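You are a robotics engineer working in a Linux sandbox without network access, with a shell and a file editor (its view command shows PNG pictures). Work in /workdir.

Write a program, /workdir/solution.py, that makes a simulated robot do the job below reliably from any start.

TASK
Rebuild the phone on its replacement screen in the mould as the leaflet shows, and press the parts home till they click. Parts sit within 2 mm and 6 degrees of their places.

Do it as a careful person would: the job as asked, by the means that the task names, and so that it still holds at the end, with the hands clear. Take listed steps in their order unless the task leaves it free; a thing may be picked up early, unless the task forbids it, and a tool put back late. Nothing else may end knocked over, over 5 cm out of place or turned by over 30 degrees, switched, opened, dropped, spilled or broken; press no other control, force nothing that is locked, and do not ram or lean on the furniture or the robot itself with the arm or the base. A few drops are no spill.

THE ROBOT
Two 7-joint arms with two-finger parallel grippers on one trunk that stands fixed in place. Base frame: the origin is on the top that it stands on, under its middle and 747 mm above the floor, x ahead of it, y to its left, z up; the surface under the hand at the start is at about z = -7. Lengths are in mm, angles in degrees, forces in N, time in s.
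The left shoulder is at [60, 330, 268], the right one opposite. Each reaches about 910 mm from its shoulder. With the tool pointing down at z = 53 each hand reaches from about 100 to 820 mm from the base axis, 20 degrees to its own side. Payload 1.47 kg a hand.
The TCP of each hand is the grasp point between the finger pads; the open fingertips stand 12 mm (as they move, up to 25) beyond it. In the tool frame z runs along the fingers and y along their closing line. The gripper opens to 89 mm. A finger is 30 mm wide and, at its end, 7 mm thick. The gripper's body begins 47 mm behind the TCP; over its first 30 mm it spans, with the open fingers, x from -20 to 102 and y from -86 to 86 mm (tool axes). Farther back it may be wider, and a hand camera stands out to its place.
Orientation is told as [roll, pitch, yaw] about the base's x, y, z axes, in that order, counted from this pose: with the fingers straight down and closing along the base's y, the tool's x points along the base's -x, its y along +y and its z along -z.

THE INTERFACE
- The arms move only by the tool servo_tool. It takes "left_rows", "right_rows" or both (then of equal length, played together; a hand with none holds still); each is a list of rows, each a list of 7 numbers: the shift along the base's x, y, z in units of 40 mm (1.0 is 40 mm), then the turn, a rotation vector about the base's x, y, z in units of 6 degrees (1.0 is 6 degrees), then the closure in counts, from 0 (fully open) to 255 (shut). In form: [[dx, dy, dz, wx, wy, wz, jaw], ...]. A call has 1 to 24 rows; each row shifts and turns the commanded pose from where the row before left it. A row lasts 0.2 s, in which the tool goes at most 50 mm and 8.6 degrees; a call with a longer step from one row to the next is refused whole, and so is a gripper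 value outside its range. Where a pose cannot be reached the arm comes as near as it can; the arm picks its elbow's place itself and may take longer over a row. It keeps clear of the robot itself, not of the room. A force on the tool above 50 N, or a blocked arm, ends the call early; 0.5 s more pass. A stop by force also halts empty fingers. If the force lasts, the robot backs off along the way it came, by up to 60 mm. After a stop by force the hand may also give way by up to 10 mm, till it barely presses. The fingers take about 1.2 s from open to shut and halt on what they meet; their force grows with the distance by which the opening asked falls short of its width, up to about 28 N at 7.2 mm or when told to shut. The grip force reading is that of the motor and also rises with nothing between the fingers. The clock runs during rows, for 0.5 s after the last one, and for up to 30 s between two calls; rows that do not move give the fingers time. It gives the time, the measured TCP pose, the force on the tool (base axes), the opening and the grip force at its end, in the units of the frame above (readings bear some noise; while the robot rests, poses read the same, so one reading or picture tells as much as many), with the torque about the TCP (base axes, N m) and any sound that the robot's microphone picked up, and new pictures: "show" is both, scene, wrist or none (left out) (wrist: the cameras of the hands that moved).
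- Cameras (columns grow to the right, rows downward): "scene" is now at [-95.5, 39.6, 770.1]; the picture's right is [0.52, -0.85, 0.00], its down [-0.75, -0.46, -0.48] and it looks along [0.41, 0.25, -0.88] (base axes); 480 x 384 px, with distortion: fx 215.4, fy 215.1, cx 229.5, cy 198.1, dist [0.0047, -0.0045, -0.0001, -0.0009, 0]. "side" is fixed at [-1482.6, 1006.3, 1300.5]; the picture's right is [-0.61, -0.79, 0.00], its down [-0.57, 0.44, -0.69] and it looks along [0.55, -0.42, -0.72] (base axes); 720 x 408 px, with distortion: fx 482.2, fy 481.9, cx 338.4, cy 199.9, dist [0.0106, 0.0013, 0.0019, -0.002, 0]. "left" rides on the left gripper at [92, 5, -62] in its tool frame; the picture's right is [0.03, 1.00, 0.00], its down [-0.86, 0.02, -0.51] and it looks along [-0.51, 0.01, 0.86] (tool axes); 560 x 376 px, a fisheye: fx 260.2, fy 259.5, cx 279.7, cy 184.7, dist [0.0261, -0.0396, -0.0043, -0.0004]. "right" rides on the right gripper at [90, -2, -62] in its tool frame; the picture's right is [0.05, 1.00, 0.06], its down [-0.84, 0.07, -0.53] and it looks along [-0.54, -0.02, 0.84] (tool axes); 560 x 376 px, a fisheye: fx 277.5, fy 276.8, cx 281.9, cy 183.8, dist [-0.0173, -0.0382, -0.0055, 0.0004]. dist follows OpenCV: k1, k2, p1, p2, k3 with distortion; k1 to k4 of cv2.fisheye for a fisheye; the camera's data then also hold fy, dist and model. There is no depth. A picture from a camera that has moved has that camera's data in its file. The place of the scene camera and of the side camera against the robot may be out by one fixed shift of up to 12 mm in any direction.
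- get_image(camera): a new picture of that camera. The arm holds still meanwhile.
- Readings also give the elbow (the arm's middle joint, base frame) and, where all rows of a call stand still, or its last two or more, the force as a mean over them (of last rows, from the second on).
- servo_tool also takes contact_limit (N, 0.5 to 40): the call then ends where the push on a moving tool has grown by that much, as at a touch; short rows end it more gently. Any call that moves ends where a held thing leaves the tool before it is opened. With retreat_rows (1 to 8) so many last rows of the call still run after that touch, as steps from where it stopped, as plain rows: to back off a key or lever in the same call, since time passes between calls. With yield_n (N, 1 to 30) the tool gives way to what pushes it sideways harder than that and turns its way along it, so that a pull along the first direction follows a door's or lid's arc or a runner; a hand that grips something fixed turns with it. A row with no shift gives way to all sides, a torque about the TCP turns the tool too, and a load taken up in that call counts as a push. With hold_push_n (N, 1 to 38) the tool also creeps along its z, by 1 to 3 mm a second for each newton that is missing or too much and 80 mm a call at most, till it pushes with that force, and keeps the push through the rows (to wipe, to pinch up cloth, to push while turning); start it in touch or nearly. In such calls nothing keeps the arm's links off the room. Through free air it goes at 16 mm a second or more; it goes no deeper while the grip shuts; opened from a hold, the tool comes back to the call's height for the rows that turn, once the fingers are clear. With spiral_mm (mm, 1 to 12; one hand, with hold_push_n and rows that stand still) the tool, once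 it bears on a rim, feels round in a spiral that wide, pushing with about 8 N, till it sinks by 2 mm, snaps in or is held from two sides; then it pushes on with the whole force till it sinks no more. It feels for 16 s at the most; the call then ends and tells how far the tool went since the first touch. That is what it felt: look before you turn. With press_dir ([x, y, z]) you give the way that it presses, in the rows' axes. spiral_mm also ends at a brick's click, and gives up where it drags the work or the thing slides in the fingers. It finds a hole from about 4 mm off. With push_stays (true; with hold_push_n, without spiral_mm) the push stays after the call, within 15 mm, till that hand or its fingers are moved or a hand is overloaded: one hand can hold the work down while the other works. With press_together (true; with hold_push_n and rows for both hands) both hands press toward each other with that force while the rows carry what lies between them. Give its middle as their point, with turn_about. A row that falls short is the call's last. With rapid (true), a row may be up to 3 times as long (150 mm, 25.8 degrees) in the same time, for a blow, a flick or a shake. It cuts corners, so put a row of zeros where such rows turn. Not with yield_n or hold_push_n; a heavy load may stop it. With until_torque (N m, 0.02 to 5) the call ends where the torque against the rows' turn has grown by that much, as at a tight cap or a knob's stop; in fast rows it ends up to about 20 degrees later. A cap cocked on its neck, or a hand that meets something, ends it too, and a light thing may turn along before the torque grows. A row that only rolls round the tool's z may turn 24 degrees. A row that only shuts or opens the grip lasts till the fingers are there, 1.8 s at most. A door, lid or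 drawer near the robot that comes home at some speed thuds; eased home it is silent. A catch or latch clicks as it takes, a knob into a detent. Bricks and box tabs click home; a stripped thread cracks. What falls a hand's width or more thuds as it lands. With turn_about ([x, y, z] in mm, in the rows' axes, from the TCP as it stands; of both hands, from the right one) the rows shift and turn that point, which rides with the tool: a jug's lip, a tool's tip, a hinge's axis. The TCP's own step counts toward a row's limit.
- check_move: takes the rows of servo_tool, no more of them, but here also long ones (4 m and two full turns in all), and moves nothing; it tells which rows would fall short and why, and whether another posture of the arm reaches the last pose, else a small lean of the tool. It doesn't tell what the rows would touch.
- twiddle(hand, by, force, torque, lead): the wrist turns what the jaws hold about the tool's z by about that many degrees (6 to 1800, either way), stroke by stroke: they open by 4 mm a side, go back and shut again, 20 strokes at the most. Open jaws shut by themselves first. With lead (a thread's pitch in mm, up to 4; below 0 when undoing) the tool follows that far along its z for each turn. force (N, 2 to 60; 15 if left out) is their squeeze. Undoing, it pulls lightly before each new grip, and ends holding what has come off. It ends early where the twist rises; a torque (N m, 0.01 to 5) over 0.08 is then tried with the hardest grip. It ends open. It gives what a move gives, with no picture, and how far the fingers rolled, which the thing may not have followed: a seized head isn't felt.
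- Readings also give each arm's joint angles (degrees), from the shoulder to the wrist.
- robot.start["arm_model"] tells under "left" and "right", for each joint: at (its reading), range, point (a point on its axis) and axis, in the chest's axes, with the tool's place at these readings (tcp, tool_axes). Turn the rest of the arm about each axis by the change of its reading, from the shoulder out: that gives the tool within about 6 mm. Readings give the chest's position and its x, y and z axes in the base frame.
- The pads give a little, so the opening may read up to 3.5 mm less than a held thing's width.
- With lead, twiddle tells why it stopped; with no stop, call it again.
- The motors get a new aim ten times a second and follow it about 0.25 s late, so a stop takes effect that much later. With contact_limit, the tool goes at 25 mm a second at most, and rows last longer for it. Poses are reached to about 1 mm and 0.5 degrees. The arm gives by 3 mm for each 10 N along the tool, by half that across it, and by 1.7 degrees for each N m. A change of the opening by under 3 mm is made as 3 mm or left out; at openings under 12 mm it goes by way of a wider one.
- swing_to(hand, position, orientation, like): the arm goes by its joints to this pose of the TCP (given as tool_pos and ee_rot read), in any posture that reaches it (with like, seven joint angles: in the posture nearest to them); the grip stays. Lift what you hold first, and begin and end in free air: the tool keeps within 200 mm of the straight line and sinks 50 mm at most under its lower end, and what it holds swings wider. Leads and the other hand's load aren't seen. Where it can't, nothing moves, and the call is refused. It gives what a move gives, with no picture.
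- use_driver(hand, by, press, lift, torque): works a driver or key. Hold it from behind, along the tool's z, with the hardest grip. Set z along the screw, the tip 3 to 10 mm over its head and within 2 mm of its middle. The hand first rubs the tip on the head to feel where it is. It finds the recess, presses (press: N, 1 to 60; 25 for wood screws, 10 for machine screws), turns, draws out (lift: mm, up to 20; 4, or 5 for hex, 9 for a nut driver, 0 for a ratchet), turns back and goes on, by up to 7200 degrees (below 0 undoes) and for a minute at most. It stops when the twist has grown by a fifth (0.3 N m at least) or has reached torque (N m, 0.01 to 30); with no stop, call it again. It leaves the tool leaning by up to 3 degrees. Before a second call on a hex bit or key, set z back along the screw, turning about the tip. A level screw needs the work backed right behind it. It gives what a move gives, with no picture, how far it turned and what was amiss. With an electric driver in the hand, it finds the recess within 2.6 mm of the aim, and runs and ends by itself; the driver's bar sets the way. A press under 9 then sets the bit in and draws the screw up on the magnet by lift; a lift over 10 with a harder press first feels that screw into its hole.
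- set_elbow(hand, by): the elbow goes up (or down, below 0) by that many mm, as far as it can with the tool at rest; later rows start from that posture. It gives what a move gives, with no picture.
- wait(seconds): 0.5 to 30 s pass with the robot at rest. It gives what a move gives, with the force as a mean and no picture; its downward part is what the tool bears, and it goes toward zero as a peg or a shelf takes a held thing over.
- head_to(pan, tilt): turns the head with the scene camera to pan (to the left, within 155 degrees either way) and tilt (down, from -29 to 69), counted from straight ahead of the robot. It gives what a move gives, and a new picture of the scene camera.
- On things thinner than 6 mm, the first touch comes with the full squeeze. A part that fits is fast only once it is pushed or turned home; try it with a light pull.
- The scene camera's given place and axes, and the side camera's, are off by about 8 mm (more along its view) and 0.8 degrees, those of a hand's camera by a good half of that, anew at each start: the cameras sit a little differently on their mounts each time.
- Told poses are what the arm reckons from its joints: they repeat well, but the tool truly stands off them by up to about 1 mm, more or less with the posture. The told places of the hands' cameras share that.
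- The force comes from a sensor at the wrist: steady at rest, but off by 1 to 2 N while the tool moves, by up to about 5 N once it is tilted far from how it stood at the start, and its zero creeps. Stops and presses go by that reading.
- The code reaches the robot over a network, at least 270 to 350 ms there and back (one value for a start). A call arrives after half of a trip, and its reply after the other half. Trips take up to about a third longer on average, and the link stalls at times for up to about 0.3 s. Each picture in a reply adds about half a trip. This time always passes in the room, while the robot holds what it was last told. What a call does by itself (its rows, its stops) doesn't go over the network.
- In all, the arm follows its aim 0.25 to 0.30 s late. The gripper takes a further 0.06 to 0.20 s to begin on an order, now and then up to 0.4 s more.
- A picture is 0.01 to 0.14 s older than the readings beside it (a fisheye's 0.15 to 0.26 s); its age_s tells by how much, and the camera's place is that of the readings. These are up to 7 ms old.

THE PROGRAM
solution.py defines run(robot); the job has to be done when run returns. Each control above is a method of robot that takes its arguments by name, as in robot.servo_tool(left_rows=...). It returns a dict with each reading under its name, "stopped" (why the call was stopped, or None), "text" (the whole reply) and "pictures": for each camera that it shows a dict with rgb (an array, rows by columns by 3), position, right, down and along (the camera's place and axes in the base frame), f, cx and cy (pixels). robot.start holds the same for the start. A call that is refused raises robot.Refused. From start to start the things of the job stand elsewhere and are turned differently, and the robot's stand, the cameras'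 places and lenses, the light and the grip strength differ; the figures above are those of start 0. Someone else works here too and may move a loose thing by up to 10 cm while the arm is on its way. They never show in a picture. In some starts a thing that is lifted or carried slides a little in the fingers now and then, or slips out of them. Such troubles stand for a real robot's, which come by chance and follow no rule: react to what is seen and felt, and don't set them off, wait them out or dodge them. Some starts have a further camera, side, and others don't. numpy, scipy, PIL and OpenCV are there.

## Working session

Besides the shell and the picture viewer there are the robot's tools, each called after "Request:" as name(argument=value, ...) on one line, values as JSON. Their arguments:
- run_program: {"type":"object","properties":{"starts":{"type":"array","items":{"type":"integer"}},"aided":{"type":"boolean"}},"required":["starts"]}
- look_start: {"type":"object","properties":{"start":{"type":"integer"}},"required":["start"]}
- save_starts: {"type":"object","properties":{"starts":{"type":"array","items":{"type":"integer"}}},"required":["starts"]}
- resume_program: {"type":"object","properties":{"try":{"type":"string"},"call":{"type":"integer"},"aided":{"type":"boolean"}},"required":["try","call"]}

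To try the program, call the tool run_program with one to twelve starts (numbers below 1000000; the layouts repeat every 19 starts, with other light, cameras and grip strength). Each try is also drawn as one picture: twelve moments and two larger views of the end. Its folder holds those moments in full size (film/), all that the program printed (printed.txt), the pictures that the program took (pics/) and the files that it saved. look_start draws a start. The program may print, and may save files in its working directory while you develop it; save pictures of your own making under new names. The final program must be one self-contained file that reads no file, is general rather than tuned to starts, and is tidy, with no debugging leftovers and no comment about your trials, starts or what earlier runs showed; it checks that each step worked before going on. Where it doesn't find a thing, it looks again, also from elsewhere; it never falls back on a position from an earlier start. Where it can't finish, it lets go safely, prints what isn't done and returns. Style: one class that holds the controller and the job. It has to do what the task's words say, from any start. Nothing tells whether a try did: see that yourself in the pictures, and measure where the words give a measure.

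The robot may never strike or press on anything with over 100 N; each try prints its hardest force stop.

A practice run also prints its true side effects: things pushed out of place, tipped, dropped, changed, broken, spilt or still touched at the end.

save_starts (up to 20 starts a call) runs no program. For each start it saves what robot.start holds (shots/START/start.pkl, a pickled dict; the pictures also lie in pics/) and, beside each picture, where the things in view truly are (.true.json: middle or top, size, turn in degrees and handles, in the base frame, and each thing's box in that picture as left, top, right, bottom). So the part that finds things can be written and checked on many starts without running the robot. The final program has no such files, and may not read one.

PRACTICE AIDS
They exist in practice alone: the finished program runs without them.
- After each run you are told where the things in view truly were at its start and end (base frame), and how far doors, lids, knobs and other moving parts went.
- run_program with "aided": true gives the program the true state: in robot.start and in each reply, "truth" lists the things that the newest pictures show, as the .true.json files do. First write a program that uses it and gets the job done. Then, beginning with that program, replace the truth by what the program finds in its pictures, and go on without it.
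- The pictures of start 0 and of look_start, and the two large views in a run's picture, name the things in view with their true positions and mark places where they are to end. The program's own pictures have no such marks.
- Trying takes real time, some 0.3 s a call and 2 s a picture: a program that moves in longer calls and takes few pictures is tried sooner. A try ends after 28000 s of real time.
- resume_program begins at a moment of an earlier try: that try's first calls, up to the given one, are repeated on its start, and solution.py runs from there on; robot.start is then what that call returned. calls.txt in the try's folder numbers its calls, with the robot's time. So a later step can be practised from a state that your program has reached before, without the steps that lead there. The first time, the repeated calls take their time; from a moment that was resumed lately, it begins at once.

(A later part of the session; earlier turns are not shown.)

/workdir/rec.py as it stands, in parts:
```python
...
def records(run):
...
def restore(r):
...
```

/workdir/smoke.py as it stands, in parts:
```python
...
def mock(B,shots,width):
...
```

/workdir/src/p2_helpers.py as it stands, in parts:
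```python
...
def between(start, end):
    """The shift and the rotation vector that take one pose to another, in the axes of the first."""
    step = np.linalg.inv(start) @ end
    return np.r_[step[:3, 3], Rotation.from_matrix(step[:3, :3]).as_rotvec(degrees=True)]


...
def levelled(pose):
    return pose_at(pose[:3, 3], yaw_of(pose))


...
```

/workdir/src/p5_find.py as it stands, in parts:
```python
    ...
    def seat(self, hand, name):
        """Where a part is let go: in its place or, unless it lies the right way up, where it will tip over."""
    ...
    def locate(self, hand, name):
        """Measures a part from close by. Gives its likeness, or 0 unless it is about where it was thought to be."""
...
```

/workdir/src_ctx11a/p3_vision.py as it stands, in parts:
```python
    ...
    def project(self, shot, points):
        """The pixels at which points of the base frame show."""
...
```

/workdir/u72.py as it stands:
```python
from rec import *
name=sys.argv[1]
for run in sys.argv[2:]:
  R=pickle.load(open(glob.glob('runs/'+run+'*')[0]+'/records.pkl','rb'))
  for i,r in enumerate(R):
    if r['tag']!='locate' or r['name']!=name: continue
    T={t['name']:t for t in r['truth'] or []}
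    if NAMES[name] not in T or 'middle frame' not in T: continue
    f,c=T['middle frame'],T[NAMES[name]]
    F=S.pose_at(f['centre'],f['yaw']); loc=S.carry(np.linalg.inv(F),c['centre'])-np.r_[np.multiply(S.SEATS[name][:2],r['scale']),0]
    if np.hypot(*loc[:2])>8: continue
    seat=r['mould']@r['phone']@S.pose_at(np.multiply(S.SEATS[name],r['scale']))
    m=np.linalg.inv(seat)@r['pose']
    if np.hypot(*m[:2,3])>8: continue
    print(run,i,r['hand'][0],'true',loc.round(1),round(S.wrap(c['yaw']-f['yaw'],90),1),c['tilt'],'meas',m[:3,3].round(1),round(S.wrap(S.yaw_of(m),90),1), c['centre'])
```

```bash
cd /workdir && sed -n 234,312p src/p6_job.py; cat src/p1b_consts.py
```

```text
                blocked = [np.mean(self.clutter(hand, name, points) > 0)
                           for points in (body + step / 2, body + step, room + step)]
                cost = (effort + np.dot(blocked, (30, 30, 10)) + apart(goal, self.wrist_room(hand, goal)) / 10
                        + (distance + apart(goal, self.seat(hand, name)[:3, 3])) / 50)
                options.append((cost, key, pose_at(step) @ place))
        _, key, goal = min(options, key=lambda option: option[0])
        self.tried.append(key)
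        return goal

    # ---- Handling a part ----

    def offset(self, hand, name):
        """How a part lies against its seat: a shift and a rotation vector in the seat's axes."""
        step = np.linalg.inv(self.seat(hand, name)) @ self.places[name]
        yaw = yaw_of(step)
        return between(np.eye(4), step @ pose_at((0, 0, 0), wrap(yaw, self.model(name).symmetry) - yaw))

    def at_seat(self, hand, name):
        """Tells whether a part lies so near its seat that it can be slid home."""
        offset, slack = self.offset(hand, name), 4 if name in POCKETED else 7
        return (not self.roll[name] and np.hypot(*offset[:2]) < slack
                and max(abs(offset[5]), np.hypot(*offset[3:5])) < 25)

    def lying(self, hand, name):
        """The pose of a part; at its seat, that one of its like poses which is nearest to the seat's."""
        return moved(self.seat(hand, name), self.offset(hand, name)) if self.at_seat(hand, name) else self.places[name]

    def close_on(self, hand, width):
        """Closes the fingers gently on a part; at full speed they would ride up over a thin edge."""
        for gap in (width + 1.3, width - 2.0) if width > 15 else (0,):
            self.jaws(hand, gap)

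    def pick(self, hand, name, way):
        """Takes a part up, and gives the tool's pose in the part's axes."""
        place, fallen = way.take @ np.linalg.inv(way.grip), self.fallen(hand, name)
        opening = max(way.width + 8, 15.0)
        self.tried += way.keys
        self.jaws(hand, opening)
        above = self.over(hand, way.take, opening, HOVER if place[2, 3] < self.mould[hand][2, 3] else CARRY + 9)
        shot = self.look(hand, above)
        match = self.fit([shot], self.model(name), place, (0.5, 0.5, 0.01, 0.01, 0.01, 0.5), (2, 1),
                         self.backdrop(hand, place))
        print("  last look", round(match.likeness, 2), round(match.visible, 2), between(place, match.pose).round(2)[[0, 1, 5]], end=" ")  # DEV
        self.record("pre", name, [shot], guess=place, pose=match.pose, likeness=match.likeness)  # DEV
        if match.likeness < 0.3 or np.abs(between(place, match.pose)).max() > 2.5:
            raise RuntimeError(f"the {name} is no longer seen where it was")
        deeper = 0.3 * self.overhangs(hand, name, way.take, way.width)
        rest, bottom = self.force(hand), raised(way.take, -1.5 * fallen - deeper)
        beneath, beside = (self.neighbours(hand, name, points).max()
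                           for points in (self.pad_edges(bottom, way.width), self.fingertips(bottom, opening)))
        if fallen and beneath > beside + 1.5:
            bottom = raised(bottom, beneath - 0.5)
        touched = self.feel(hand, raised(way.take, 7), 3.0) or self.feel(hand, bottom)
        if not touched and self.tool(hand)[2, 3] > bottom[2, 3] + 0.45:
            touched = self.feel(hand, raised(bottom, -0.5))
        if touched and self.tool(hand)[2, 3] - way.take[2, 3] > max(6, self.model(name).corners[:, 2].max()):
            raise RuntimeError(f"something is in the way of the {name}")
        if touched and self.lies_thin(hand, name):
            self.play(hand, [self.pushed(hand, self.tool(hand), 1.0)] * 2)
        self.close_on(hand, way.width)
        if not touched and self.opening(hand) > way.width + 1.2:
            print("regrip", self.opening(hand), end=" ")  # DEV
            self.jaws(hand, opening)
            self.play(hand, [raised(self.aim[hand], max(GRIPS[name][0][4], 1.2) + deeper)] * 3)
            self.close_on(hand, way.width)
        slip, self.carried[name] = between(way.take, self.tool(hand)), True
        print("grip", touched, slip.round(2)[:3], round(way.width, 1), self.opening(hand), self.force(hand), end=" ")  # DEV
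        lifted, snagged = raised(self.tool(hand), 6), rest[2] - 1.8
        if self.play(hand, self.line(self.aim[hand], lifted, 3.0) + [lifted] * 2) and self.force(hand)[2] > snagged:
            self.jaws(hand, 0)
        print("lifted", self.opening(hand), (self.force(hand) - rest).round(1))  # DEV
        if self.jaw[hand] < 255 or self.force(hand)[2] < snagged or abs(self.opening(hand) - way.width) > 2.5:
            if self.opening(hand) > 3:
                down = raised(lifted, -6)
                self.play(hand, self.line(self.aim[hand], down, 1.5) + [down] * 2, contact_limit=7.0)
            self.let_go(hand)
            raise RuntimeError(f"the fingers missed the {name}")
        return moved(way.grip, slip * (1, 0, 1, 0, 1, 0))

SEATS = {
    "mould": (0, 0, 0), "screen": (0, 0, 0), "frame": (0, 0, 2.1), "main board": (40.2, 0, 3.3),
    "camera": (50.4, 16.4, 3.3), "earpiece": (51.7, 0, 3.3), "socket board": (-47.3, 5.8, 3.3),
    "motor": (-46.8, -20, 3.3), "loudspeaker": (-47.3, 5.8, 5.4), "battery": (-6.8, 0, 3.3),
    "shield": (33.9, 0, 6.0), "cover": (0, 0, 5.4),
}
ORDER = ("screen", "frame", "main board", "camera", "earpiece", "socket board", "motor", "loudspeaker",
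         "battery", "shield", "cover")
SHELLS = ("screen", "frame", "cover")
UNCLIPPED = ("screen", "earpiece", "motor")
POCKETED = ("camera", "earpiece", "motor")
THIN = ("main board", "socket board", "shield")
# The angles about its long axis at which a part may come to lie when it falls.
ROLLS = {"camera": (0, 180, 90), "earpiece": (0, 180, 90), "motor": (0, 180, 90),
         "socket board": (0, 180), "loudspeaker": (0, 180), "shield": (0, 180)}
SYMMETRY = {"camera": 90, "earpiece": 180, "motor": 1}
# The weight of colour against brightness for the parts that only their colours give away.
VIVID = {"camera": 10.0, "shield": 5.0, "cover": 6.0}
# The level beyond which white is glare on a plain, glossy part.
GLOSSY = {"cover": 44}

# The tool's yaw and place on a part, the width between the pads, and how far the tips go under the part's bottom.
# The corners of a pedestal stand out beside the long edges of its part, so the grips by the ends come first.
GRIPS = {
    "screen": [(0, x, 0, 57, 3) for x in (0, -18, 18)],
    "frame": [(0, x, 0, 57, 2) for x in (0, -18, 18)],
    "main board": [(0, -15, 0, 51, 1.7), (90, -6.3, 9, 18.6, 1.7)],
    "camera": [(0, 0, 0, 10.5, 0.6), (90, 0, 0, 10.5, 0.6)],
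    "earpiece": [(90, 0, -4, 7, 0.6), (0, 0, 0, 13.5, 0.8)],
    "socket board": [(0, 0, 0, 34.8, 2), (90, 0, 0, 17.2, 1.7)],
    "motor": [(90, 0, 7, 9.7, 0.4), (0, 0, 0, 9.7, 0.4)],
    "loudspeaker": [(0, 0, 0, 32.8, 0.8), (90, 0, 0, 17.2, 0.7)],
    "battery": [(0, 0, 0, 46.4, -0.3), (90, 0, 0, 58, -0.3)],
    "shield": [(0, -12.5, 0, 50.4, 1.5), (90, 0, -4, 18.2, 1.5)],
    "cover": [(0, x, 0, 57, 0.8) for x in (0, -18, 18)],
}
# The yaw and the place of the shut fingers where they press a part and miss its neighbours.
PRESSES = {
    "frame": (0, -6, 0), "main board": (90, -6, 0), "camera": (0, -8, 0), "earpiece": (0, -10, 0),
    "socket board": (90, 0, 0), "motor": (90, 0, 8), "loudspeaker": (90, 0, 0), "shield": (90, 0, 0),
}

# Heights over the mould's pad.
MAT, TRAY, PLATE, PEDESTAL, PHONE, POST, HOVER, CARRY = -21.0, -15.5, -12.0, -7.0, 5.0, 7.2, 12.0, 16.0
# A small part turns over as it falls from here, where its middle is just beyond the edge of one of the mould's posts.
BRINK = (44.8, 38.3)
# A part that stands on its side falls on its back when it is let go at this slope.
TOPPLE = 35.0

HANDS = ("left", "right")
OTHER = {"left": "right", "right": "left"}
SIDE = {"left": 1, "right": -1}
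FULL_OPENING = 88.8
FINGER_WIDTH, FINGER_END = 30.0, 7.0
# The wrist's height over the TCP, and its distances from its own and from the other arm's base.
WRIST_HEIGHT, NEAREST, FARTHEST, NEAREST_OTHER = 225.0, 210.0, 715.0, 202.0
MOUNT_SPREAD = (6.0, 6.0, 6.0, 0.5, 0.5, 0.5)
ARM_WOBBLE = (0.15, 0.15, 0.15, 0.06, 0.06, 0.06, 0.0)
LIKE, SURE, VERY_LIKE = 0.55, 0.68, 0.75
# The lean of fingers that push a part from behind, and how deep those that drag it by its top are aimed.
WEDGE, SLIDE_DEPTH = 25.0, 1.5
LIGHT_PRESS, FULL_PRESS = 8.0, 37.0
# What a move that fails, or a fit that goes astray, may raise.
SETBACKS = (RuntimeError, ValueError, cv2.error)
```

```bash
cd /workdir && cat src/p3_vision.py
```

```text
    # ---- Cameras ----

    def make_shot(self, camera, picture, tool=None, opening=0.0):
        """A picture with all that is needed to measure in it."""
        axes = np.array([picture["right"], picture["down"], picture["along"]], float).T
        told = pose_at(picture["position"], axes=Rotation.from_matrix(axes).as_matrix())
        shot = SimpleNamespace(camera=camera, lens=picture, told=told, tool=tool, opening=opening, dimmest=0.6,
                               rgb=np.asarray(picture["rgb"], np.float32) / self.gain[camera], blurred={})
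        shot.clear = self.clear_pixels(shot)
        return shot

    def eye(self, shot):
        return shot.told @ self.mount[shot.camera]

    def project(self, shot, points):
        """The pixels at which points of the base frame show."""
        eye, lens = self.eye(shot), shot.lens
        x, y, z = np.moveaxis((points - eye[:3, 3]) @ eye[:3, :3], -1, 0)
        k = lens["dist"]
        if lens["model"] == "fisheye":
            r = np.hypot(x, y) + 1e-9
            angle = np.arctan2(r, z)
            a2 = np.minimum(angle, 1.2) ** 2
            gain = angle * (1 + a2 * (k[0] + a2 * (k[1] + a2 * (k[2] + a2 * k[3])))) / r
            u, v = gain * x, gain * y
        else:
            x, y = x / np.maximum(z, 1.0), y / np.maximum(z, 1.0)
            r2 = np.minimum(x * x + y * y, 4.0)
            gain = 1 + r2 * (k[0] + r2 * (k[1] + r2 * k[4]))
            u = gain * x + 2 * k[2] * x * y + k[3] * (r2 + 2 * x * x)
            v = gain * y + 2 * k[3] * x * y + k[2] * (r2 + 2 * y * y)
        return np.stack([lens["f"] * u + lens["cx"], lens["fy"] * v + lens["cy"]], -1)

    def clear_pixels(self, shot):
        """1 where a picture shows the room, 0 where it shows the gripper or the rim of the lens."""
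        clear = np.zeros(shot.rgb.shape[:2], np.uint8)
        clear[2:-2, 2:-2] = 1
        if shot.tool is None:
            return clear
        rows, columns = np.indices(clear.shape)
        clear[np.hypot(columns - shot.lens["cx"], rows - shot.lens["cy"]) > 0.475 * clear.shape[1]] = 0
        slack = 7.0 if np.allclose(self.mount[shot.camera], np.eye(4)) else 0.8
        tip, half = -self.tip_length(shot.opening), shot.opening / 2
        boxes = [(20, -60, 60, 44, 60)]
        for reach, thick, low, high in ((15, 7, 0, 12), (15, 13, 12, 30), (19, 32, 30, 70)):
            boxes += [(reach, half, half + thick, tip + low, tip + high),
                      (reach, -half - thick, -half, tip + low, tip + high)]
        for reach, y0, y1, z0, z1 in boxes:
            self.blank(clear, shot, shot.tool, np.array([-reach, y0, z0]) - slack, np.array([reach, y1, z1]) + slack)
        return clear

    def blank(self, clear, shot, pose, low, high):
        """Takes the pixels that show a box out of the clear view."""
        pixels = self.project(shot, carry(pose, lattice(low, high, (5, 5, 2))))
        cv2.fillConvexPoly(clear, cv2.convexHull(np.rint(pixels).astype(np.int32)), 0)

    def without(self, shot, name, pose, margin=1.5):
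        """A picture less what a part hides in it."""
        rest = SimpleNamespace(**{**vars(shot), "clear": shot.clear.copy()})
        corners = self.model(name).corners * self.scale
        self.blank(rest.clear, shot, pose, corners.min(0) - margin, corners.max(0) + margin)
        return rest

    @staticmethod
    def tip_length(opening):
        """How far the fingertips stand beyond the TCP; they swing on links 55 mm long."""
        return float(np.sqrt(55.0 ** 2 - (opening / 2 - 8.9) ** 2)) - 30.0

    def sample(self, shot, points, coarse=1):
        """The colours that a picture shows at a grid of points, and where they are in clear view."""
        if coarse not in shot.blurred:
            shot.blurred[coarse] = blur(shot.rgb, 0.7 * coarse) if coarse > 1 else shot.rgb
        pixels = self.project(shot, points).astype(np.float32)
        colours = cv2.remap(shot.blurred[coarse], pixels, None, cv2.INTER_LINEAR, borderMode=cv2.BORDER_REPLICATE)
        return colours, cv2.remap(shot.clear, pixels, None, cv2.INTER_NEAREST).astype(np.float32)

    # ---- Drawn models ----

    def model(self, *names):
        """The convex slabs that draw one thing as it lies, or several as they sit together in the mould."""
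        roll = self.roll[names[0]]
        if (names, roll) not in self.models:
            self.models[names, roll] = self.new_model(names, roll)
        return self.models[names, roll]

    @staticmethod
    def new_model(names, roll):
        slabs, paints, axes = [], [], turn([0, roll, 0]).round()
        for name in names:
            shift = SEATS[name] if len(names) > 1 else (0, 0, 0)
            for colour, x0, x1, y0, y1, z0, z1, radius, *wall in SHAPES[name]:
                pieces = [outline(x0, x1, y0, y1, radius)]
                if wall:
                    outer, w = pieces[0], wall[0]
                    inner = outline(x0 + w, x1 - w, y0 + w, y1 - w, radius - w)
                    pieces = [np.array([outer[k - 1], outer[k], inner[k], inner[k - 1]]) for k in range(len(outer))]
                if (name, colour) not in paints:
                    paints.append((name, colour))
                levels = np.linspace(z0, z1, int((z1 - z0) / 3.1) + 2)
                slabs += [SimpleNamespace(corners=np.r_[at_height(piece, high), at_height(piece, low)] + shift,
                                          paint=paints.index((name, colour)), capped=high == z1, thick=high > low)
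                          for low, high in zip(levels, levels[1:]) for piece in pieces]
        slabs.sort(key=lambda slab: round(slab.corners[0, 2], 3))
        corners = np.concatenate([slab.corners for slab in slabs]) @ axes.T
        if roll:
            corners -= (corners[:, 0].min() + corners[:, 0].max()) / 2, 0, corners[:, 2].min()
        for slab, end in zip(slabs, np.cumsum([len(slab.corners) for slab in slabs])):
            slab.span = slice(end - len(slab.corners), end)
        boxes = np.array([(corners[slab.span].min(0), corners[slab.span].max(0)) for slab in slabs if slab.capped])
        shades = (0.5, 1) if roll == 90 else (1, 0.45)
        colours = np.float32([np.multiply(COLOURS[colour], shade) for _, colour in paints for shade in shades])
        return SimpleNamespace(slabs=slabs, corners=corners, boxes=boxes, colours=colours, front=axes[:, 2], roll=roll,
                               face=(np.max if roll else np.median)(boxes[:, 1, 2]),
                               symmetry=360 if roll == 90 else SYMMETRY.get(names[0], 360 - roll),
                               vivid=2.0 if roll else VIVID.get(names[0], 2.0),
                               glare=GLOSSY.get(names[0], 999), finest=1 + (names[0] in GLOSSY))

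    @staticmethod
    def paint(canvas, model, pixels, toward=(0, 0, 1), first=1):
        """Draws the numbers of a model's paints, given the pixels of its corners and the way toward the eye."""
        pixels = np.rint(np.clip(pixels, -4000, 8000) * 16).astype(np.int32)
        order = -1 if model.front @ toward < 0 else 1
        for slab in model.slabs[::order]:
            corners = pixels[slab.span][::order].copy()
            if slab.thick:
                cv2.fillConvexPoly(canvas, cv2.convexHull(corners), first + 2 * slab.paint + 1, cv2.LINE_8, 4)
            if slab.capped or order < 0:
                cv2.fillConvexPoly(canvas, corners[:len(corners) // 2], first + 2 * slab.paint, cv2.LINE_8, 4)

    def blocks_beside(self, mould, point):
        """The corners of each block of the mould that rises beside a low point, and may hide it."""
        point = carry(np.linalg.inv(mould), point) / self.scale
        for low, high in self.model("mould").boxes if point[2] < -3 else ():
            if high[2] > max(low[2] + 1, point[2] + 3) and np.any(point[:2] != point[:2].clip(low[:2], high[:2])):
                yield carry(mould, np.array(list(product(*zip((*low[:2], point[2]), high)))) * self.scale)

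    def compare(self, shot, model, pose, coarse=1, backdrop=None):
        """Draws a model where the picture should show it, and tells how it would have to move to match.

        Gives the normal equations of a shift, a turn and a growth (in percent) of the model, and its
        likeness to the picture. A backdrop is a further (model, pose) that lies under it and stays put.
        """
        eye, coarse = self.eye(shot)[:3, 3], max(coarse, model.finest)
        along = unit(pose[:3, 3] - eye)
        right = unit(pose[:3, 0] - along * (along @ pose[:3, 0]))
        axes = np.array([right, np.cross(along, right), along]).T
        focal, fine = shot.lens["f"] / coarse, 4

        def flatten(points):
            local = (points - eye) @ axes
            return focal * local[..., :2] / np.maximum(local[..., 2:], 20.0)

        corners = flatten(carry(pose, model.corners * self.scale))
        origin = np.floor(np.maximum(corners.min(0), -1.2 * focal)) - 8
        width, height = (np.minimum(corners.max(0), 1.2 * focal) + 9 - origin).astype(int)
        columns, rows = np.meshgrid(np.arange(width) + origin[0], np.arange(height) + origin[1])
        rays = np.dstack([columns, rows, np.full_like(rows, focal)]) @ axes.T
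        seen, clear = self.sample(shot, eye + rays, coarse)

        canvas = np.zeros((height * fine, width * fine), np.uint8)
        colours = model.colours
        if backdrop:
            behind = flatten(carry(backdrop[1], backdrop[0].corners * self.scale))
            self.paint(canvas, backdrop[0], (behind - origin + 0.5) * fine - 0.5, first=1 + len(colours))
            colours = np.r_[colours, backdrop[0].colours]
            for block in self.blocks_beside(backdrop[1], carry(pose, (0, 0, model.face))):
                cv2.fillConvexPoly(clear, cv2.convexHull(np.rint(flatten(block) - origin).astype(np.int32)), 0)
        self.paint(canvas, model, (corners - origin + 0.5) * fine - 0.5, -along @ pose[:3, :3])
        seen, colours = matte(seen, model.glare), matte(colours, model.glare)
        used = np.flatnonzero(np.bincount(canvas[::2, ::2].ravel())[1:])
        shares = np.dstack([blur(cv2.resize(cv2.compare(canvas, int(k) + 1, cv2.CMP_EQ), (width, height),
                                            interpolation=cv2.INTER_AREA).astype(np.float32) / 255, 0.95)
                            for k in used])
        mine = used < len(model.colours)
        own = shares[..., mine].sum(-1)
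        weight = clear * (own > 0.03)
        result = SimpleNamespace(normal=np.zeros((7, 7)), pull=np.zeros(7), likeness=0.0, gain=np.ones(3),
                                 off_colour=1.0, visible=float((own * clear).sum() / (own.sum() + 1e-6)))
        if (own * clear).sum() < 12:
            return result

        bare = np.clip(1 - shares.sum(-1), 0, 1)
        outside = clear * (bare > 0.97) + np.float32(1e-5)
        room, square = (blur(image * outside[..., None], 2.0) / blur(outside, 2.0)[..., None]
                        for image in (seen, seen ** 2))
        clutter = np.abs(square - room ** 2).mean(-1) * blur(bare, 2.0)
        room *= bare[..., None]
        table = (shares * clear[..., None]).reshape(-1, len(used))
        moments, sums = table.T @ table, table.T @ (seen - room).reshape(-1, 3)
        nominal = colours[used]
        result.gain = (nominal * sums).sum(0) / (nominal * (moments @ nominal)).sum(0)
        nominal = nominal * np.clip(result.gain.mean(), shot.dimmest, 1.6)
        fitted = np.linalg.solve(moments + 3 * np.eye(len(used)), sums + 3 * nominal).astype(np.float32)
        drawn = shares @ fitted + room
        light = blur((seen * drawn).sum(-1) * clear + 1, 6.0) / blur((drawn * drawn).sum(-1) * clear + 1, 6.0)
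        drawn *= light[..., None]

        def detail(image):
            smooth = blur(image * clear[..., None], 3.5) / (blur(clear, 3.5)[..., None] + 1e-4)
            return (image - smooth)[weight > 0]

        ground = (seen * (clear * (1 - own))[..., None]).sum((0, 1)) / ((clear * (1 - own)).sum() + 1e-3)
        alone = shares[..., mine] @ nominal[mine] + (1 - own)[..., None] * ground
        real, expected, pattern = (detail(tones(blur(image, 0.7), model.vivid))
                                   for image in (seen, shares @ nominal + room, alone))
        found = pattern + real - expected
        result.likeness = float(agreement((found * pattern).sum(), (found ** 2).sum(), (pattern ** 2).sum()))
        means = [np.average(tones(image, model.vivid), (0, 1), own ** 2 * clear)
                 for image in (seen, shares @ nominal + room)]
        result.off_colour = float(off_colour(*means, model.vivid))
        result.tint = (means[0] - means[1]) / (1, model.vivid, model.vivid)  # DEV
        result.seen, result.drawn, result.clear, result.fitted = seen, drawn, clear, (used, fitted, np.diag(moments))  # DEV

        drawn, seen = contrasts(drawn, 1.0), contrasts(seen, 1.0)
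        error = detail(drawn - seen)
        slopes = np.stack([detail(cv2.Sobel(drawn, -1, dx, 1 - dx, ksize=1) / 2) for dx in (1, 0)], -1)
        strength = (slopes ** 2).sum((1, 2))
        misfit = (error ** 2).sum(-1)
        noise = float((misfit * strength).sum() / (strength.sum() + 1e-6)) + 2.0
        result.cost = float(np.sqrt(misfit + 100).sum() - 10 * len(misfit))  # DEV
        result.error = (seen - drawn, flatten, origin, eye, axes, focal)  # DEV
        keep = strength > 0.15 * strength.mean()
        trust = 1 / (noise + 0.7 * misfit + 8 * clutter[weight > 0])[keep] / 20

        inverse = np.linalg.inv(pose)
        start, ways = carry(inverse, eye), rays[weight > 0][keep] @ pose[:3, :3]
        points = start + ways * ((model.face * self.scale - start[2]) / np.minimum(ways[:, 2], -1.0))[:, None]
        motions = [np.broadcast_to(axis, points.shape) for axis in np.eye(3)]
        motions += [np.cross(np.radians(axis), points) for axis in np.eye(3)] + [points / 100]
        here = flatten(carry(pose, points))
        flow = np.stack([(flatten(carry(pose, points + 0.01 * motion)) - here) * 100 for motion in motions], -1)
        jacobian = (slopes[keep] @ flow).reshape(-1, 7)
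        weighted = jacobian * np.repeat(trust, 3)[:, None]
        result.normal, result.pull = weighted.T @ jacobian, weighted.T @ error[keep].ravel()
        return result

    def fit(self, shots, model, guess, spread, levels=(3, 2, 1), backdrop=None, calibrate=False, resize=False,
            start=None):
        """The pose near a guess at which a model best matches some pictures.

        spread tells how far the guess may be off, along and about the model's axes. With calibrate the
        place of the camera on its hand is fitted as well, with resize the size of the phone.
        """
        pose, camera = (guess if start is None else start).copy(), shots[0].camera
        spreads = np.r_[spread, 3.0 if resize else 1e-4, MOUNT_SPREAD if calibrate else np.full(6, 1e-4)]
        wobble = np.diag(np.square(ARM_WOBBLE)) * (len(shots) > 1)
        for coarse in levels:
            for _ in range(8):
                normal = np.diag(spreads ** -2.0)
                offsets = np.r_[between(guess, pose), 100 * (self.scale - 1) * resize,
                                between(np.eye(4), self.mount[camera]) * calibrate]
                pull = -normal @ offsets
                matches = [self.compare(shot, model, pose, coarse, backdrop) for shot in shots]
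                for shot, match in zip(shots, matches):
                    seen_from = np.linalg.inv(self.eye(shot)) @ pose
                    link = np.eye(7, 13)
                    for k, nudge in enumerate(np.eye(6) * 0.01):
                        link[:6, 7 + k] = 100 * between(seen_from, moved(np.eye(4), -nudge) @ seen_from)
                    softened = np.linalg.inv(np.eye(7) + match.normal @ wobble)
                    normal += link.T @ softened @ match.normal @ link
                    pull += link.T @ softened @ match.pull
                step = np.linalg.solve(normal, pull)
                pose = moved(pose, step[:6])
                if resize:
                    self.scales[camera] *= 1 + step[6] / 100
                if calibrate:
                    self.mount[camera] = moved(self.mount[camera], step[7:])
                if np.abs(step).max() < 0.04 * coarse ** 2:
                    break
        visible = np.array([match.visible for match in matches])
        likeness = float(visible @ [match.likeness for match in matches] / (visible.sum() + 1e-6))
        credit = likeness * np.sqrt(visible.max()) - min(match.off_colour for match in matches)
        return SimpleNamespace(pose=pose, likeness=likeness, visible=float(visible.max()), credit=credit,
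                               matches=matches, doubt=np.sqrt(np.diag(np.linalg.inv(normal))[:6]),  # DEV
                               gain=np.median([match.gain for match in matches], axis=0), roll=model.roll)

    def search(self, shot, name, centre, radius, count=3, earlier=None):
        """Level poses, within a radius of a centre, at which a picture looks most like a thing.

        Places that have changed since an earlier picture get a bonus.
        """
        model = self.model(name)
        corners = model.corners[:, :2] * self.scale
        length = np.ptp(corners, axis=0).max()
        pixel = np.linalg.norm(self.eye(shot)[:3, 3] - centre) / shot.lens["f"]
        cell = max(length / 44, 0.8 * pixel, 0.7)
        half = np.ceil(np.abs(corners).max(0) / cell + (0 if name == "mould" else 2)).astype(int)
        canvas = np.zeros(4 * (2 * half[::-1] + 1), np.uint8)
        self.paint(canvas, model, (corners / cell + half + 0.5) * 4 - 0.5)

        reach = int(radius / cell)
        size = reach + int(np.hypot(*half)) + 1
        across = np.arange(-size, size + 1) * cell
        grid = np.dstack([*np.meshgrid(across, across), np.full((len(across),) * 2, model.face)]) + centre
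        seen, clear = self.sample(shot, grid, max(1, int(cell / pixel)))
        if not clear.any():
            return []
        then, known = self.sample(earlier or shot, grid, max(1, int(cell / pixel)))
        news = changes(seen, then) * clear * known
        colourfulness = np.ptp(seen[clear > 0], axis=-1)
        mat = np.median(seen[clear > 0][colourfulness >= np.percentile(colourfulness, 80)], axis=0)
        grounds = [COLOURS["rest"], mat, COLOURS["steel"]][:3 if length < 55 else 2]
        filling = (blur(seen * clear[..., None], 5.0) + 1e-4 * mat) / (blur(clear, 5.0)[..., None] + 1e-4)
        seen = tones(matte(np.where(clear[..., None] > 0, blur(seen, 0.6), filling), model.glare), model.vivid)
        palettes = [matte(np.r_[[ground], model.colours].astype(np.float32), model.glare) for ground in grounds]
        stamps = [tones(blur(cv2.resize(palette[canvas], tuple(2 * half + 1), interpolation=cv2.INTER_AREA),
                             float(np.hypot(0.6, pixel / cell))), model.vivid) for palette in palettes]
        rows, columns = np.indices((2 * reach + 1,) * 2) - reach
        beyond = np.hypot(rows, columns) > reach
        window, peaks = tuple(2 * half + 1), []
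        for yaw in np.arange(0, model.symmetry, np.clip(300 * cell / length, 7.5, 22.5)):
            axes = turn([0, 0, yaw])[:2, :2]
            warp = np.c_[axes, size - axes @ (reach + half)]
            view, fresh = (cv2.warpAffine(image, warp, tuple(2 * (reach + half) + 1), borderMode=cv2.BORDER_REPLICATE,
                                          flags=cv2.INTER_LINEAR | cv2.WARP_INVERSE_MAP) for image in (seen, news))
            mean, square, fresh = (cv2.blur(image, window)[half[1]:-half[1], half[0]:-half[0]]
                                   for image in (view, view ** 2, fresh))
            bonus = 0.3 * np.minimum(fresh / (0.08 if length < 20 else 0.3), 1)
            energy = np.abs(square - mean ** 2).sum(-1) * np.prod(window)
            for stamp in stamps:
                penalty = off_colour(mean, stamp.mean((0, 1)), model.vivid)
                stamp = stamp - stamp.mean((0, 1))
                score = agreement(cv2.matchTemplate(view, stamp, cv2.TM_CCORR), energy, float((stamp ** 2).sum()))
                score += bonus - penalty
                score[beyond] = 0
                top = (score == cv2.dilate(score, np.ones((9, 9)))) & (score > 0.3)
                for value, extra, column, row in sorted(zip(score[top], bonus[top], columns[top], rows[top]))[-count:]:
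                    pose = pose_at(centre + np.r_[axes @ (column, row) * cell, 0], yaw)
                    peaks.append(SimpleNamespace(pose=pose, score=float(value), bonus=float(extra)))
        found = []
        for peak in sorted(peaks, key=lambda peak: -peak.score):
            if len(found) < count and all(apart(peak.pose[:3, 3], other.pose[:3, 3]) > length / 3 for other in found):
                found.append(peak)
        return found
```

```bash
cd /workdir && python3 u72.py camera 056_start2003 | head -14; cat smoke.py | head -60
```

```text
056_start2003 25 r true [-0.3  0.8  4. ] 1.0 0 meas [-0.1  0.6  1.6] -5.2 [212.0, 234.0, 28.0]
056_start2003 26 r true [-0.3 -0.2  4. ] -3.0 0 meas [-0.3 -0.1  2.1] -7.7 [211.0, 234.0, 28.0]
056_start2003 27 r true [ 0.7 -0.1  4. ] 4.0 0 meas [-0.3  0.3  2.2] -6.2 [211.0, 233.0, 28.0]
056_start2003 28 r true [-0.3 -0.2  4. ] -1.0 0 meas [-0.3  0.2  2.4] -7.0 [211.0, 234.0, 28.0]
056_start2003 29 r true [-0.3 -0.2  2. ] -1.0 0 meas [ 2.2  3.7 -9.1] -24.8 [211.0, 234.0, 26.0]
056_start2003 31 r true [-0.3 -0.2  2. ] -1.0 0 meas [-0.3  0.1  1.5] -5.4 [211.0, 234.0, 26.0]
056_start2003 32 r true [-0.3 -0.2  2. ] -1.0 0 meas [-0.4  0.3  1.2] -5.9 [211.0, 234.0, 26.0]
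056_start2003 33 r true [-0.3 -0.2  2. ] -1.0 0 meas [-0.3  0.3  1.1] -4.6 [211.0, 234.0, 26.0]
056_start2003 34 r true [-0.3  0.8  2. ] -1.0 0 meas [-0.4  0.6  0.9] -7.1 [212.0, 234.0, 26.0]
056_start2003 35 r true [-0.3 -0.2  2. ] -1.0 0 meas [-0.3  0.2  1.4] -5.7 [211.0, 234.0, 26.0]
056_start2003 36 r true [-0.3 -0.2  2. ] -1.0 0 meas [-0.3  0.4  1.1] -4.0 [211.0, 234.0, 26.0]
056_start2003 37 r true [-0.3 -0.2  2. ] -1.0 0 meas [-0.6  0.1  1.7] -7.8 [211.0, 234.0, 26.0]
056_start2003 38 r true [-0.3 -0.2  2. ] -1.0 0 meas [-0.6  0.2  1.5] -6.0 [211.0, 234.0, 26.0]
056_start2003 39 r true [-0.3 -0.2  2. ] -1.0 0 meas [-0.6  0.2  1.7] -7.9 [211.0, 234.0, 26.0]
# offline run through advance() with recorded pictures and a mock arm
from rec import *
import io,contextlib
def mock(B,shots,width):
    B.reading=dict(B.robot.start); B.reading['stopped']=None; B.reading['clock']=0
    def put(h,p): B.aim[h]=p.copy(); B.reading[h+'_tool_pos']=p[:3,3].copy(); B.reading[h+'_ee_rot']=Rot.from_matrix(p[:3,:3]).as_euler('xyz',degrees=True)
    def play(h,poses,show=None,**k):
        if not poses: return True
        rows=np.array(B.rows_to(h,poses)); assert np.isfinite(rows).all() and np.linalg.norm(rows[:,:3],axis=1).max()<1.25 and np.linalg.norm(rows[:,3:6],axis=1).max()<8.6/6
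        put(h,poses[-1]); B.reading[h+'_gripper_width']=max(88.8*(1-B.jaw[h]/255),width); return True
    def feel(h,goal,stride=1.0):
        hit=stride==1.0 and not width; put(h,S.raised(goal,6*hit)); return hit
    B.play,B.feel=play,feel; B.make_room=lambda h,p: setattr(B,'working',h); B.two_views=lambda h,t: shots; B.can_go=lambda *a: True
    B.shot=lambda h: shots[0]; B.record=lambda *a,**k: None; B.hand_for=lambda n: (S.PhoneBuilder.hand_for(B,n),shots[0].camera)[1]
    put(shots[0].camera,shots[1].tool)
def case(run,name,k,width=0,carried=False,times=1,snag=False):
    R=records(run); rs=[r for r in R if r['tag']=='locate' and r['name']==name]; r=rs[k]; B,shots=restore(r)
    mock(B,shots,width); B.places={name:r['guess']}; B.stands={name:rs[0]['guess']}; B.carried={n:carried for n in S.ORDER}; B.misses[name]=[]; B.tried=[]; B.clicked=False; B.attempts=0
    B.rest_rise=float(np.clip(rs[0]['pose'][2,3]-r['mould'][2,3]-S.PEDESTAL,-1.2,2))
    B.force=(lambda h: np.array([0,0,-3.*(B.jaw[h]==255)])) if snag else (lambda h: np.zeros(3))
    for _ in range(times):
        o=io.StringIO()
        with contextlib.redirect_stdout(o):
            try: res=B.advance(name,['none','looked'])
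            except RuntimeError as e: res=str(e)
        print(run,name,k,'->',res,'|',' / '.join(' '.join(l.split())[:95] for l in o.getvalue().split('\n')[:2]))
if __name__=='__main__':
    case('053_start1034','main board',0,49.3); case('053_start1034','camera',1,carried=True); case('053_start1034','camera',3,carried=True)
    case('053_start1031','camera',1,carried=True); case('053_start1034','camera',8,carried=True)
    case('053_start1030','motor',0,9.6,snag=True); case('053_start1030','motor',2,9.6,carried=True); case('053_start1031','motor',0,9.6,times=2)
```

```bash
cd /workdir && cat src/p4_motion.py
```

```text
    # ---- Arms ----

    def tool(self, hand):
        """The measured pose of a TCP; its axes are those of the base when the fingers point down at yaw 0."""
        axes = Rotation.from_euler("xyz", self.reading[hand + "_ee_rot"], degrees=True).as_matrix()
        return pose_at(self.reading[hand + "_tool_pos"], axes=axes)

    def opening(self, hand):
        return float(self.reading[hand + "_gripper_width"])

    def force(self, hand):
        return np.array(self.reading[hand + "_force"], float)

    def joints(self, hand):
        return np.array(self.reading[hand + "_joint angles"], float)

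    def shoulder(self, hand):
        return np.array(self.robot.start["arm_model"][hand]["point"][0][:2], float)

    def polar(self, hand, position):
        """The distance and the bearing of a place from a shoulder."""
        x, y = np.asarray(position)[:2] - self.shoulder(hand)
        return float(np.hypot(x, y)), float(np.degrees(np.arctan2(y, x)))

    def around(self, hand, distance, bearing, z):
        return np.r_[self.shoulder(hand) + distance * turn([0, 0, bearing])[:2, 0], z]

    def wrist_for(self, hand, pose):
        """The angle of the last joint that a pose takes with the elbow up, counted like a yaw."""
        return wrap(yaw_of(pose) - self.polar(hand, pose[:3, 3])[1] + 180)

    def wrist_now(self, hand):
        joint = SIDE[hand] * self.joints(hand)[6]
        return joint + wrap(self.wrist_for(hand, self.aim[hand]) - joint)

    def note(self, reply):
        """Keeps the readings of a reply, and whether a clip was heard."""
        self.reading = reply
        self.clicked |= any(sound in str(reply.get("heard")) for sound in ("snap", "click"))
        for line in reply["text"].split("\n"):  # DEV
            if not line.startswith(("left_", "right_", "chest", "head", "clock", "stops so far")) and "joints allow" not in line and "as much as was asked" not in line:  # DEV
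                print("     |", reply["clock"], line.replace("the force on the tool changed by as much as was asked; the commanded pose now lies on the row's line, as far along as the tool got", "touch")[:260])  # DEV
        return reply

    def rows_to(self, hand, poses):
        rows, last = [], self.aim[hand]
        for pose in poses:
            spin = Rotation.from_matrix(pose[:3, :3] @ last[:3, :3].T).as_rotvec(degrees=True)
            rows.append([float(v) for v in np.r_[(pose[:3, 3] - last[:3, 3]) / 40, spin / 6]] + [self.jaw[hand]])
            last = pose
        return rows

    def play(self, hand, poses, show=None, **options):
        """Takes a hand through poses, one a row. Tells whether it got to the last."""
        for first in range(0, len(poses), 24):
            chunk = poses[first:first + 24]
            if show and first + 24 >= len(poses):
                options["show"] = show
            reply = self.note(self.robot.servo_tool(**{hand + "_rows": self.rows_to(hand, chunk)}, **options))
            self.aim[hand] = chunk[-1].copy()
            short = "out of reach" in reply["text"] and np.abs(between(chunk[-1], self.tool(hand))).max() > 1.5
            if reply["stopped"] or short:
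                self.aim[hand] = self.tool(hand)
                return False
        return True

    @staticmethod
    def line(start, end, stride):
        """Poses that lead straight from one pose to another."""
        twist = between(start, end)
        count = int(max(np.linalg.norm(twist[:3]) / stride, np.linalg.norm(twist[3:]) / min(8.0, stride))) + 1
        return [moved(start, twist * k / count) for k in range(1, count + 1)]

    def wrist_room(self, hand, wrist, margin=0.0):
        """The nearest place to a given one where a wrist has room beside both arms' bases."""
        for arm, nearest in ((OTHER[hand], NEAREST_OTHER), (hand, NEAREST)):
            distance, bearing = self.polar(arm, wrist)
            wrist = self.around(arm, max(distance, nearest + margin), bearing, wrist[2])
        return wrist

    def leaned_in_reach(self, hand, pose, margin=1.0):
        """A pose leaned about its fingertips away from an arm's base, as far as the wrist needs there."""
        pivot = carry(pose, (0, 0, -22))
        for _ in range(3):
            wrist = carry(pose, (0, 0, WRIST_HEIGHT))
            axis = np.cross(unit(wrist - pivot), unit(self.wrist_room(hand, wrist, margin) - pivot))
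            pose = pose_at(pivot, axes=turn(np.degrees(axis))) @ pose_at(-pivot) @ pose
        return pose

    def crossing(self, hand, start, end, wrist, stride):
        """Poses from one pose to another that keep off the arms' bases and the stop of the last joint."""
        bearings = [self.polar(hand, pose[:3, 3])[1] for pose in (start, end)]
        yaws = yaw_of(start) + np.array([0, bearings[1] - bearings[0] + self.wrist_for(hand, end) - wrist])
        track = np.linspace(*[np.r_[carry(pose, (0, 0, WRIST_HEIGHT))[:2], pose[2, 3], yaw,
                                    between(pose_at(pose[:3, 3], yaw), pose)[3:]]
                              for pose, yaw in zip((start, end), yaws)], 101)
        track[:, :3] = [self.wrist_room(hand, place) for place in track[:, :3]]
        steps = np.diff(track, axis=0)
        effort = np.r_[0, np.cumsum(np.maximum(np.linalg.norm(steps[:, :3], axis=1) / stride
                                               + np.linalg.norm(steps[:, 4:], axis=1) * 4 / stride,
                                               np.linalg.norm(steps[:, 3:], axis=1) / 7.5) + 1e-9)]
        marks = np.linspace(0, effort[-1], int(effort[-1]) + 2)[1:-1]
        poses = []
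        for row in np.array([np.interp(marks, effort, column) for column in track.T]).T:
            axes = turn([0, 0, row[3]]) @ turn(row[4:])
            poses.append(pose_at(row[:3] - WRIST_HEIGHT * axes[:, 2] * (1, 1, 0), axes=axes))
        return poses + self.line(poses[-1] if poses else start, end, 1.05 * stride)

    def route(self, hand, goal, height, start=None, stride=40.0):
        """Poses that lead up to a height if need be, across and down to a goal."""
        wrist = self.wrist_now(hand) if start is None else self.wrist_for(hand, start)
        start = self.aim[hand] if start is None else start
        above_start, above_goal = start.copy(), goal.copy()
        above_start[2, 3], above_goal[2, 3] = max(start[2, 3], height), max(goal[2, 3], height)
        poses = self.line(start, above_start, 20.0) if start[2, 3] < height else []
        poses += self.crossing(hand, above_start, above_goal, wrist, stride)
        return poses + ([above_goal] + self.line(above_goal, goal, 15.0) if goal[2, 3] < height else [])

    def can_go(self, hand, poses):
        """Asks the arm whether it can go to a pose over the work, and from there straight through some more."""
        there = self.route(hand, poses[0], 0)
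        reply = self.robot.check_move(**{hand + "_rows": self.rows_to(hand, there[::len(there) // 8 + 1] + poses)})
        return "would fall short" not in reply["text"]

    def back_off(self, hand):
        """Takes a hand up and away from an arm's base, where the robot holds it back for being too near."""
        free = self.leaned_in_reach(hand, raised(self.aim[hand], 3), 25.0)
        poses = self.line(self.aim[hand], free, 3.0) + self.line(free, raised(free, 30), 5.0)
        if not self.play(hand, poses, contact_limit=15.0):
            position = self.aim[hand][:3, 3]
            outward = unit(position[:2] - self.shoulder(self.nearer_hand(position)))
            free = pose_at((*50 * outward, 30)) @ self.aim[hand]
            self.play(hand, self.line(self.aim[hand], free, 5.0), contact_limit=8.0)

    def swing(self, hand, pose):
        """Takes an arm by its joints to a pose, with the elbow up."""
        bearing = self.polar(hand, pose[:3, 3])[1]
        like = [-SIDE[hand] * bearing, -15, 0, 140, 0, 55, SIDE[hand] * self.wrist_for(hand, pose)]
        try:
            self.note(self.robot.swing_to(hand=hand, position=[float(v) for v in pose[:3, 3]],
                                          orientation=[0.0, 0.0, yaw_of(pose)], like=[float(v) for v in like]))
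        except self.robot.Refused as refusal:
            print("swing refused", refusal)  # DEV
            return False
        self.aim[hand] = self.tool(hand) if self.reading["stopped"] else pose.copy()
        return not self.reading["stopped"]

    def jaws(self, hand, opening):
        jaw = int(round(255 * (1 - opening / FULL_OPENING)))
        if jaw != self.jaw[hand]:
            self.jaw[hand] = jaw
            self.play(hand, [self.aim[hand]] * 2)

    def feel(self, hand, goal, stride=1.0):
        """Moves a hand slowly toward a pose. Tells whether it touched something on the way."""
        self.play(hand, self.line(self.aim[hand], goal, stride) + [goal] * 2, contact_limit=2.0)
        if not self.reading["stopped"] and np.abs(between(goal, self.tool(hand))).max() > 2.5:
            self.aim[hand] = self.tool(hand)
            raise RuntimeError(f"the {hand} hand does not get to its place")
        return bool(self.reading["stopped"])

    def travel(self, hand, goal, show=None):
        """Takes an empty hand over the work to a pose and lets it come to rest. Tells whether it got there."""
        pad = self.mould[hand][2, 3]
        height = pad + (150 if self.aim[hand][2, 3] > pad + 250 else 47)
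        arrived = self.play(hand, self.route(hand, goal, height) + [goal] * (4 if show else 2), show)
        if self.reading["stopped"]:
            raise RuntimeError(f"the {hand} hand was stopped: {self.reading['stopped']}")
        if not arrived:
            self.back_off(hand)
        self.drift.append((hand[0], *(self.tool(hand) - self.aim[hand])[:3, 3].round(1).tolist()))  # DEV
        self.trim(hand)
        return arrived

    def trim(self, hand):
        """Draws the reckoned aim toward the pose of a hand at rest in free air, as sums of rows drift."""
        self.aim[hand] = moved(self.aim[hand], between(self.aim[hand], self.tool(hand)) / 2)

    def shot(self, hand):
        return self.make_shot(hand, self.reading["pictures"][hand], self.tool(hand), self.opening(hand))

    def look(self, hand, goal):
        """A picture from a pose, or from as near to it as the arm gets."""
        if not self.travel(hand, goal, show="wrist"):
            self.play(hand, [self.aim[hand]] * 4, show="wrist")
        return self.shot(hand)

    def on_table(self, points):
        """Places in the mould's axes: x runs along the table, and y back toward the leaflet and the wall."""
        return carry(np.linalg.inv(self.mould[self.working]), points)

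    def strain(self, hand, pose):
        """How awkward a pose is for an arm; infinite where it is out of reach."""
        reach, room = (self.polar(arm, carry(pose, (0, 0, WRIST_HEIGHT)))[0] for arm in (hand, OTHER[hand]))
        wrist = abs(self.wrist_for(hand, pose))
        if not NEAREST < reach < FARTHEST or room < NEAREST_OTHER or wrist > 165 or tilt_of(pose) > TOPPLE + 1:
            return np.inf
        body = carry(pose, [(-120, 0, 60), (-60, 0, 60), (0, 25, 30), (0, -25, 30)])
        gap = min(self.polar(arm, point)[0] for arm in HANDS for point in body[1:])
        inward = np.degrees(pose[:2, 2] @ unit(self.shoulder(hand) - pose[:2, 3]))
        straight_wrist = inward - np.interp(reach, (350, 700), (9, 32))
        excess = np.array([tilt_of(pose), straight_wrist, reach - 670, 120 - gap, wrist - 120,
                           self.on_table(body[0])[1] - 130])
        return float(np.maximum(excess, 0) @ (0.12, 0.5, 0.08, 0.2, 0.04, 0.02))

    def twist(self, hand):
        """How far the upper arm or the forearm is rolled away from the posture with the elbow up."""
        return np.abs(self.joints(hand)[[2, 4]] * (1, 0.6)).max()

    def parking(self, hand, places):
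        """The cost and the bearing of the best way to keep an arm clear of the other one's work at some places."""
        work = np.concatenate([np.linspace(self.shoulder(OTHER[hand]), place[:2], 8) for place in places])
        now = self.polar(hand, self.aim[hand][:3, 3])[1]
        options = []
        for bearing in SIDE[hand] * np.arange(-60, 111, 10):
            gaps = np.array([np.linalg.norm(work - self.around(hand, distance, bearing, 0)[:2], axis=1).min()
                             for distance in (300, -85)])
            x, y, _ = self.on_table([self.around(hand, 300, angle, 0) for angle in np.linspace(now, bearing, 10)]).T
            excess = np.r_[(300, 220) - gaps, y.max() - max(200, y[0] + 1), abs(x[-1]) - 520, abs(bearing - now)]
            options.append((np.maximum(excess, 0) @ (1 / 15, 1 / 30, 1 / 3, 1 / 100, 1 / 1000), bearing))
        return min(options)

    def park(self, hand, bearing=None):
        """Lifts a hand high over the work, draws it in with its elbow up, and feels its way round to a bearing."""
        now = SIDE[hand] * max(SIDE[hand] * self.polar(hand, self.aim[hand][:3, 3])[1], -60)
        wrist = float(np.clip(self.wrist_now(hand), -80, 80))
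        low, high, aside = (pose_at(self.around(hand, 300, angle, z), angle + 180 + wrist)
                            for angle, z in ((now, 370), (now, 470), (now if bearing is None else bearing, 470)))
        for _ in range(3):
            height = self.aim[hand][2, 3]
            if height < 350 and not self.play(hand, self.route(hand, low, min(height + 40, 370))):
                self.back_off(hand)
        if np.abs(between(self.aim[hand], high)).max() > 5:
            self.play(hand, self.route(hand, high, 0) + [high] * 2)
        if self.twist(hand) > 35:
            self.swing(hand, high)
        if np.abs(between(self.aim[hand], aside)).max() > 5:
            self.play(hand, self.route(hand, aside, 0), contact_limit=15.0)
            if self.reading["stopped"]:
                self.play(hand, self.route(hand, high, 0, stride=10.0)[:4])

    def make_room(self, hand, places):
        """Parks the other arm away from where a hand is going to work."""
        self.working = hand
        self.park(OTHER[hand], self.parking(OTHER[hand], places)[1])
        if self.twist(hand) > 55:
            self.park(hand)
```

```bash
cd /workdir && cat > u80.py <<'E'
from smoke import *
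import sys
run,name,k=sys.argv[1],sys.argv[2],int(sys.argv[3])
R=records(run); rs=[r for r in R if r['tag']=='locate' and r['name']==name]; r=rs[k]; B,shots=restore(r)
mock(B,shots,0); B.places={name:r['guess']}; B.stands={name:rs[0]['guess']}; B.carried={n:True for n in S.ORDER}; B.misses[name]=[]; B.tried=[]; B.clicked=True; B.attempts=0; B.rest_rise=0
h=shots[0].camera; B.working=h
B.locate(h,name)
for m in sorted(B.matches,key=lambda m:-m.score)[:8]:
    print(m.roll,round(m.likeness,2),round(m.visible,2),round(m.credit,2),round(m.score,2),S.between(S.levelled(r['guess']),m.pose).round(1),[round(x.likeness,2) for x in m.matches],[round(x.visible,2) for x in m.matches])
B.roll[name]=0
print('guess vs seat',S.between(B.seat(h,name),r['guess']).round(1))
import cv2
ims=[]
for s in shots:
    u,v=B.project(s,r['guess'][:3,3]).astype(int); im=s.lens['rgb'][max(v-45,0):v+45,max(u-60,0):u+60]
    ims.append(cv2.resize(im,(480,360),interpolation=cv2.INTER_CUBIC))
cv2.imwrite('v/a.png',np.hstack(ims)[...,::-1])
E
python3 u80.py 056_start2003 camera 5
```

```text
 locate camera right  {0: np.float64(0.72), 90: np.float64(0.04), 180: np.float64(0.38)} 18 off guess [  2.2   3.9 -11.6  -4.2  -7.7 161.5] z -5.99
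0 0.72 1.0 0.72 0.7 [  2.2   3.9 -11.6  -4.2  -7.7 161.5] [0.86, 0.58] [1.0, 1.0]
0 0.67 1.0 0.67 0.67 [ -0.1   0.1  -0.2  -0.   -0.  107. ] [0.86, 0.48] [1.0, 1.0]
0 0.63 1.0 0.63 0.63 [-0.3 -0.1 -0.2  0.   0.  -2.4] [0.9, 0.37] [1.0, 1.0]
0 0.61 1.0 0.61 0.61 [ -0.3  -0.1  -0.    0.   -0.  179. ] [0.9, 0.33] [1.0, 1.0]
0 0.68 1.0 0.68 0.53 [-0.2 -0.1 -0.8 -0.  -0.  32.8] [0.83, 0.52] [1.0, 1.0]
180 0.38 1.0 0.38 0.33 [-0.6 -0.2 -2.1 -2.7  0.2 90.3] [0.24, 0.52] [1.0, 1.0]
180 0.37 1.0 0.37 0.32 [-0.4  0.1 -1.8  1.5 -1.3 -2.2] [0.24, 0.5] [1.0, 1.0]
180 0.35 1.0 0.35 0.3 [-0.6  0.  -1.8  2.2 -0.3 90.9] [0.26, 0.44] [1.0, 1.0]
guess vs seat [-0.4  0.1  2.5  0.   0.  -7. ]
```

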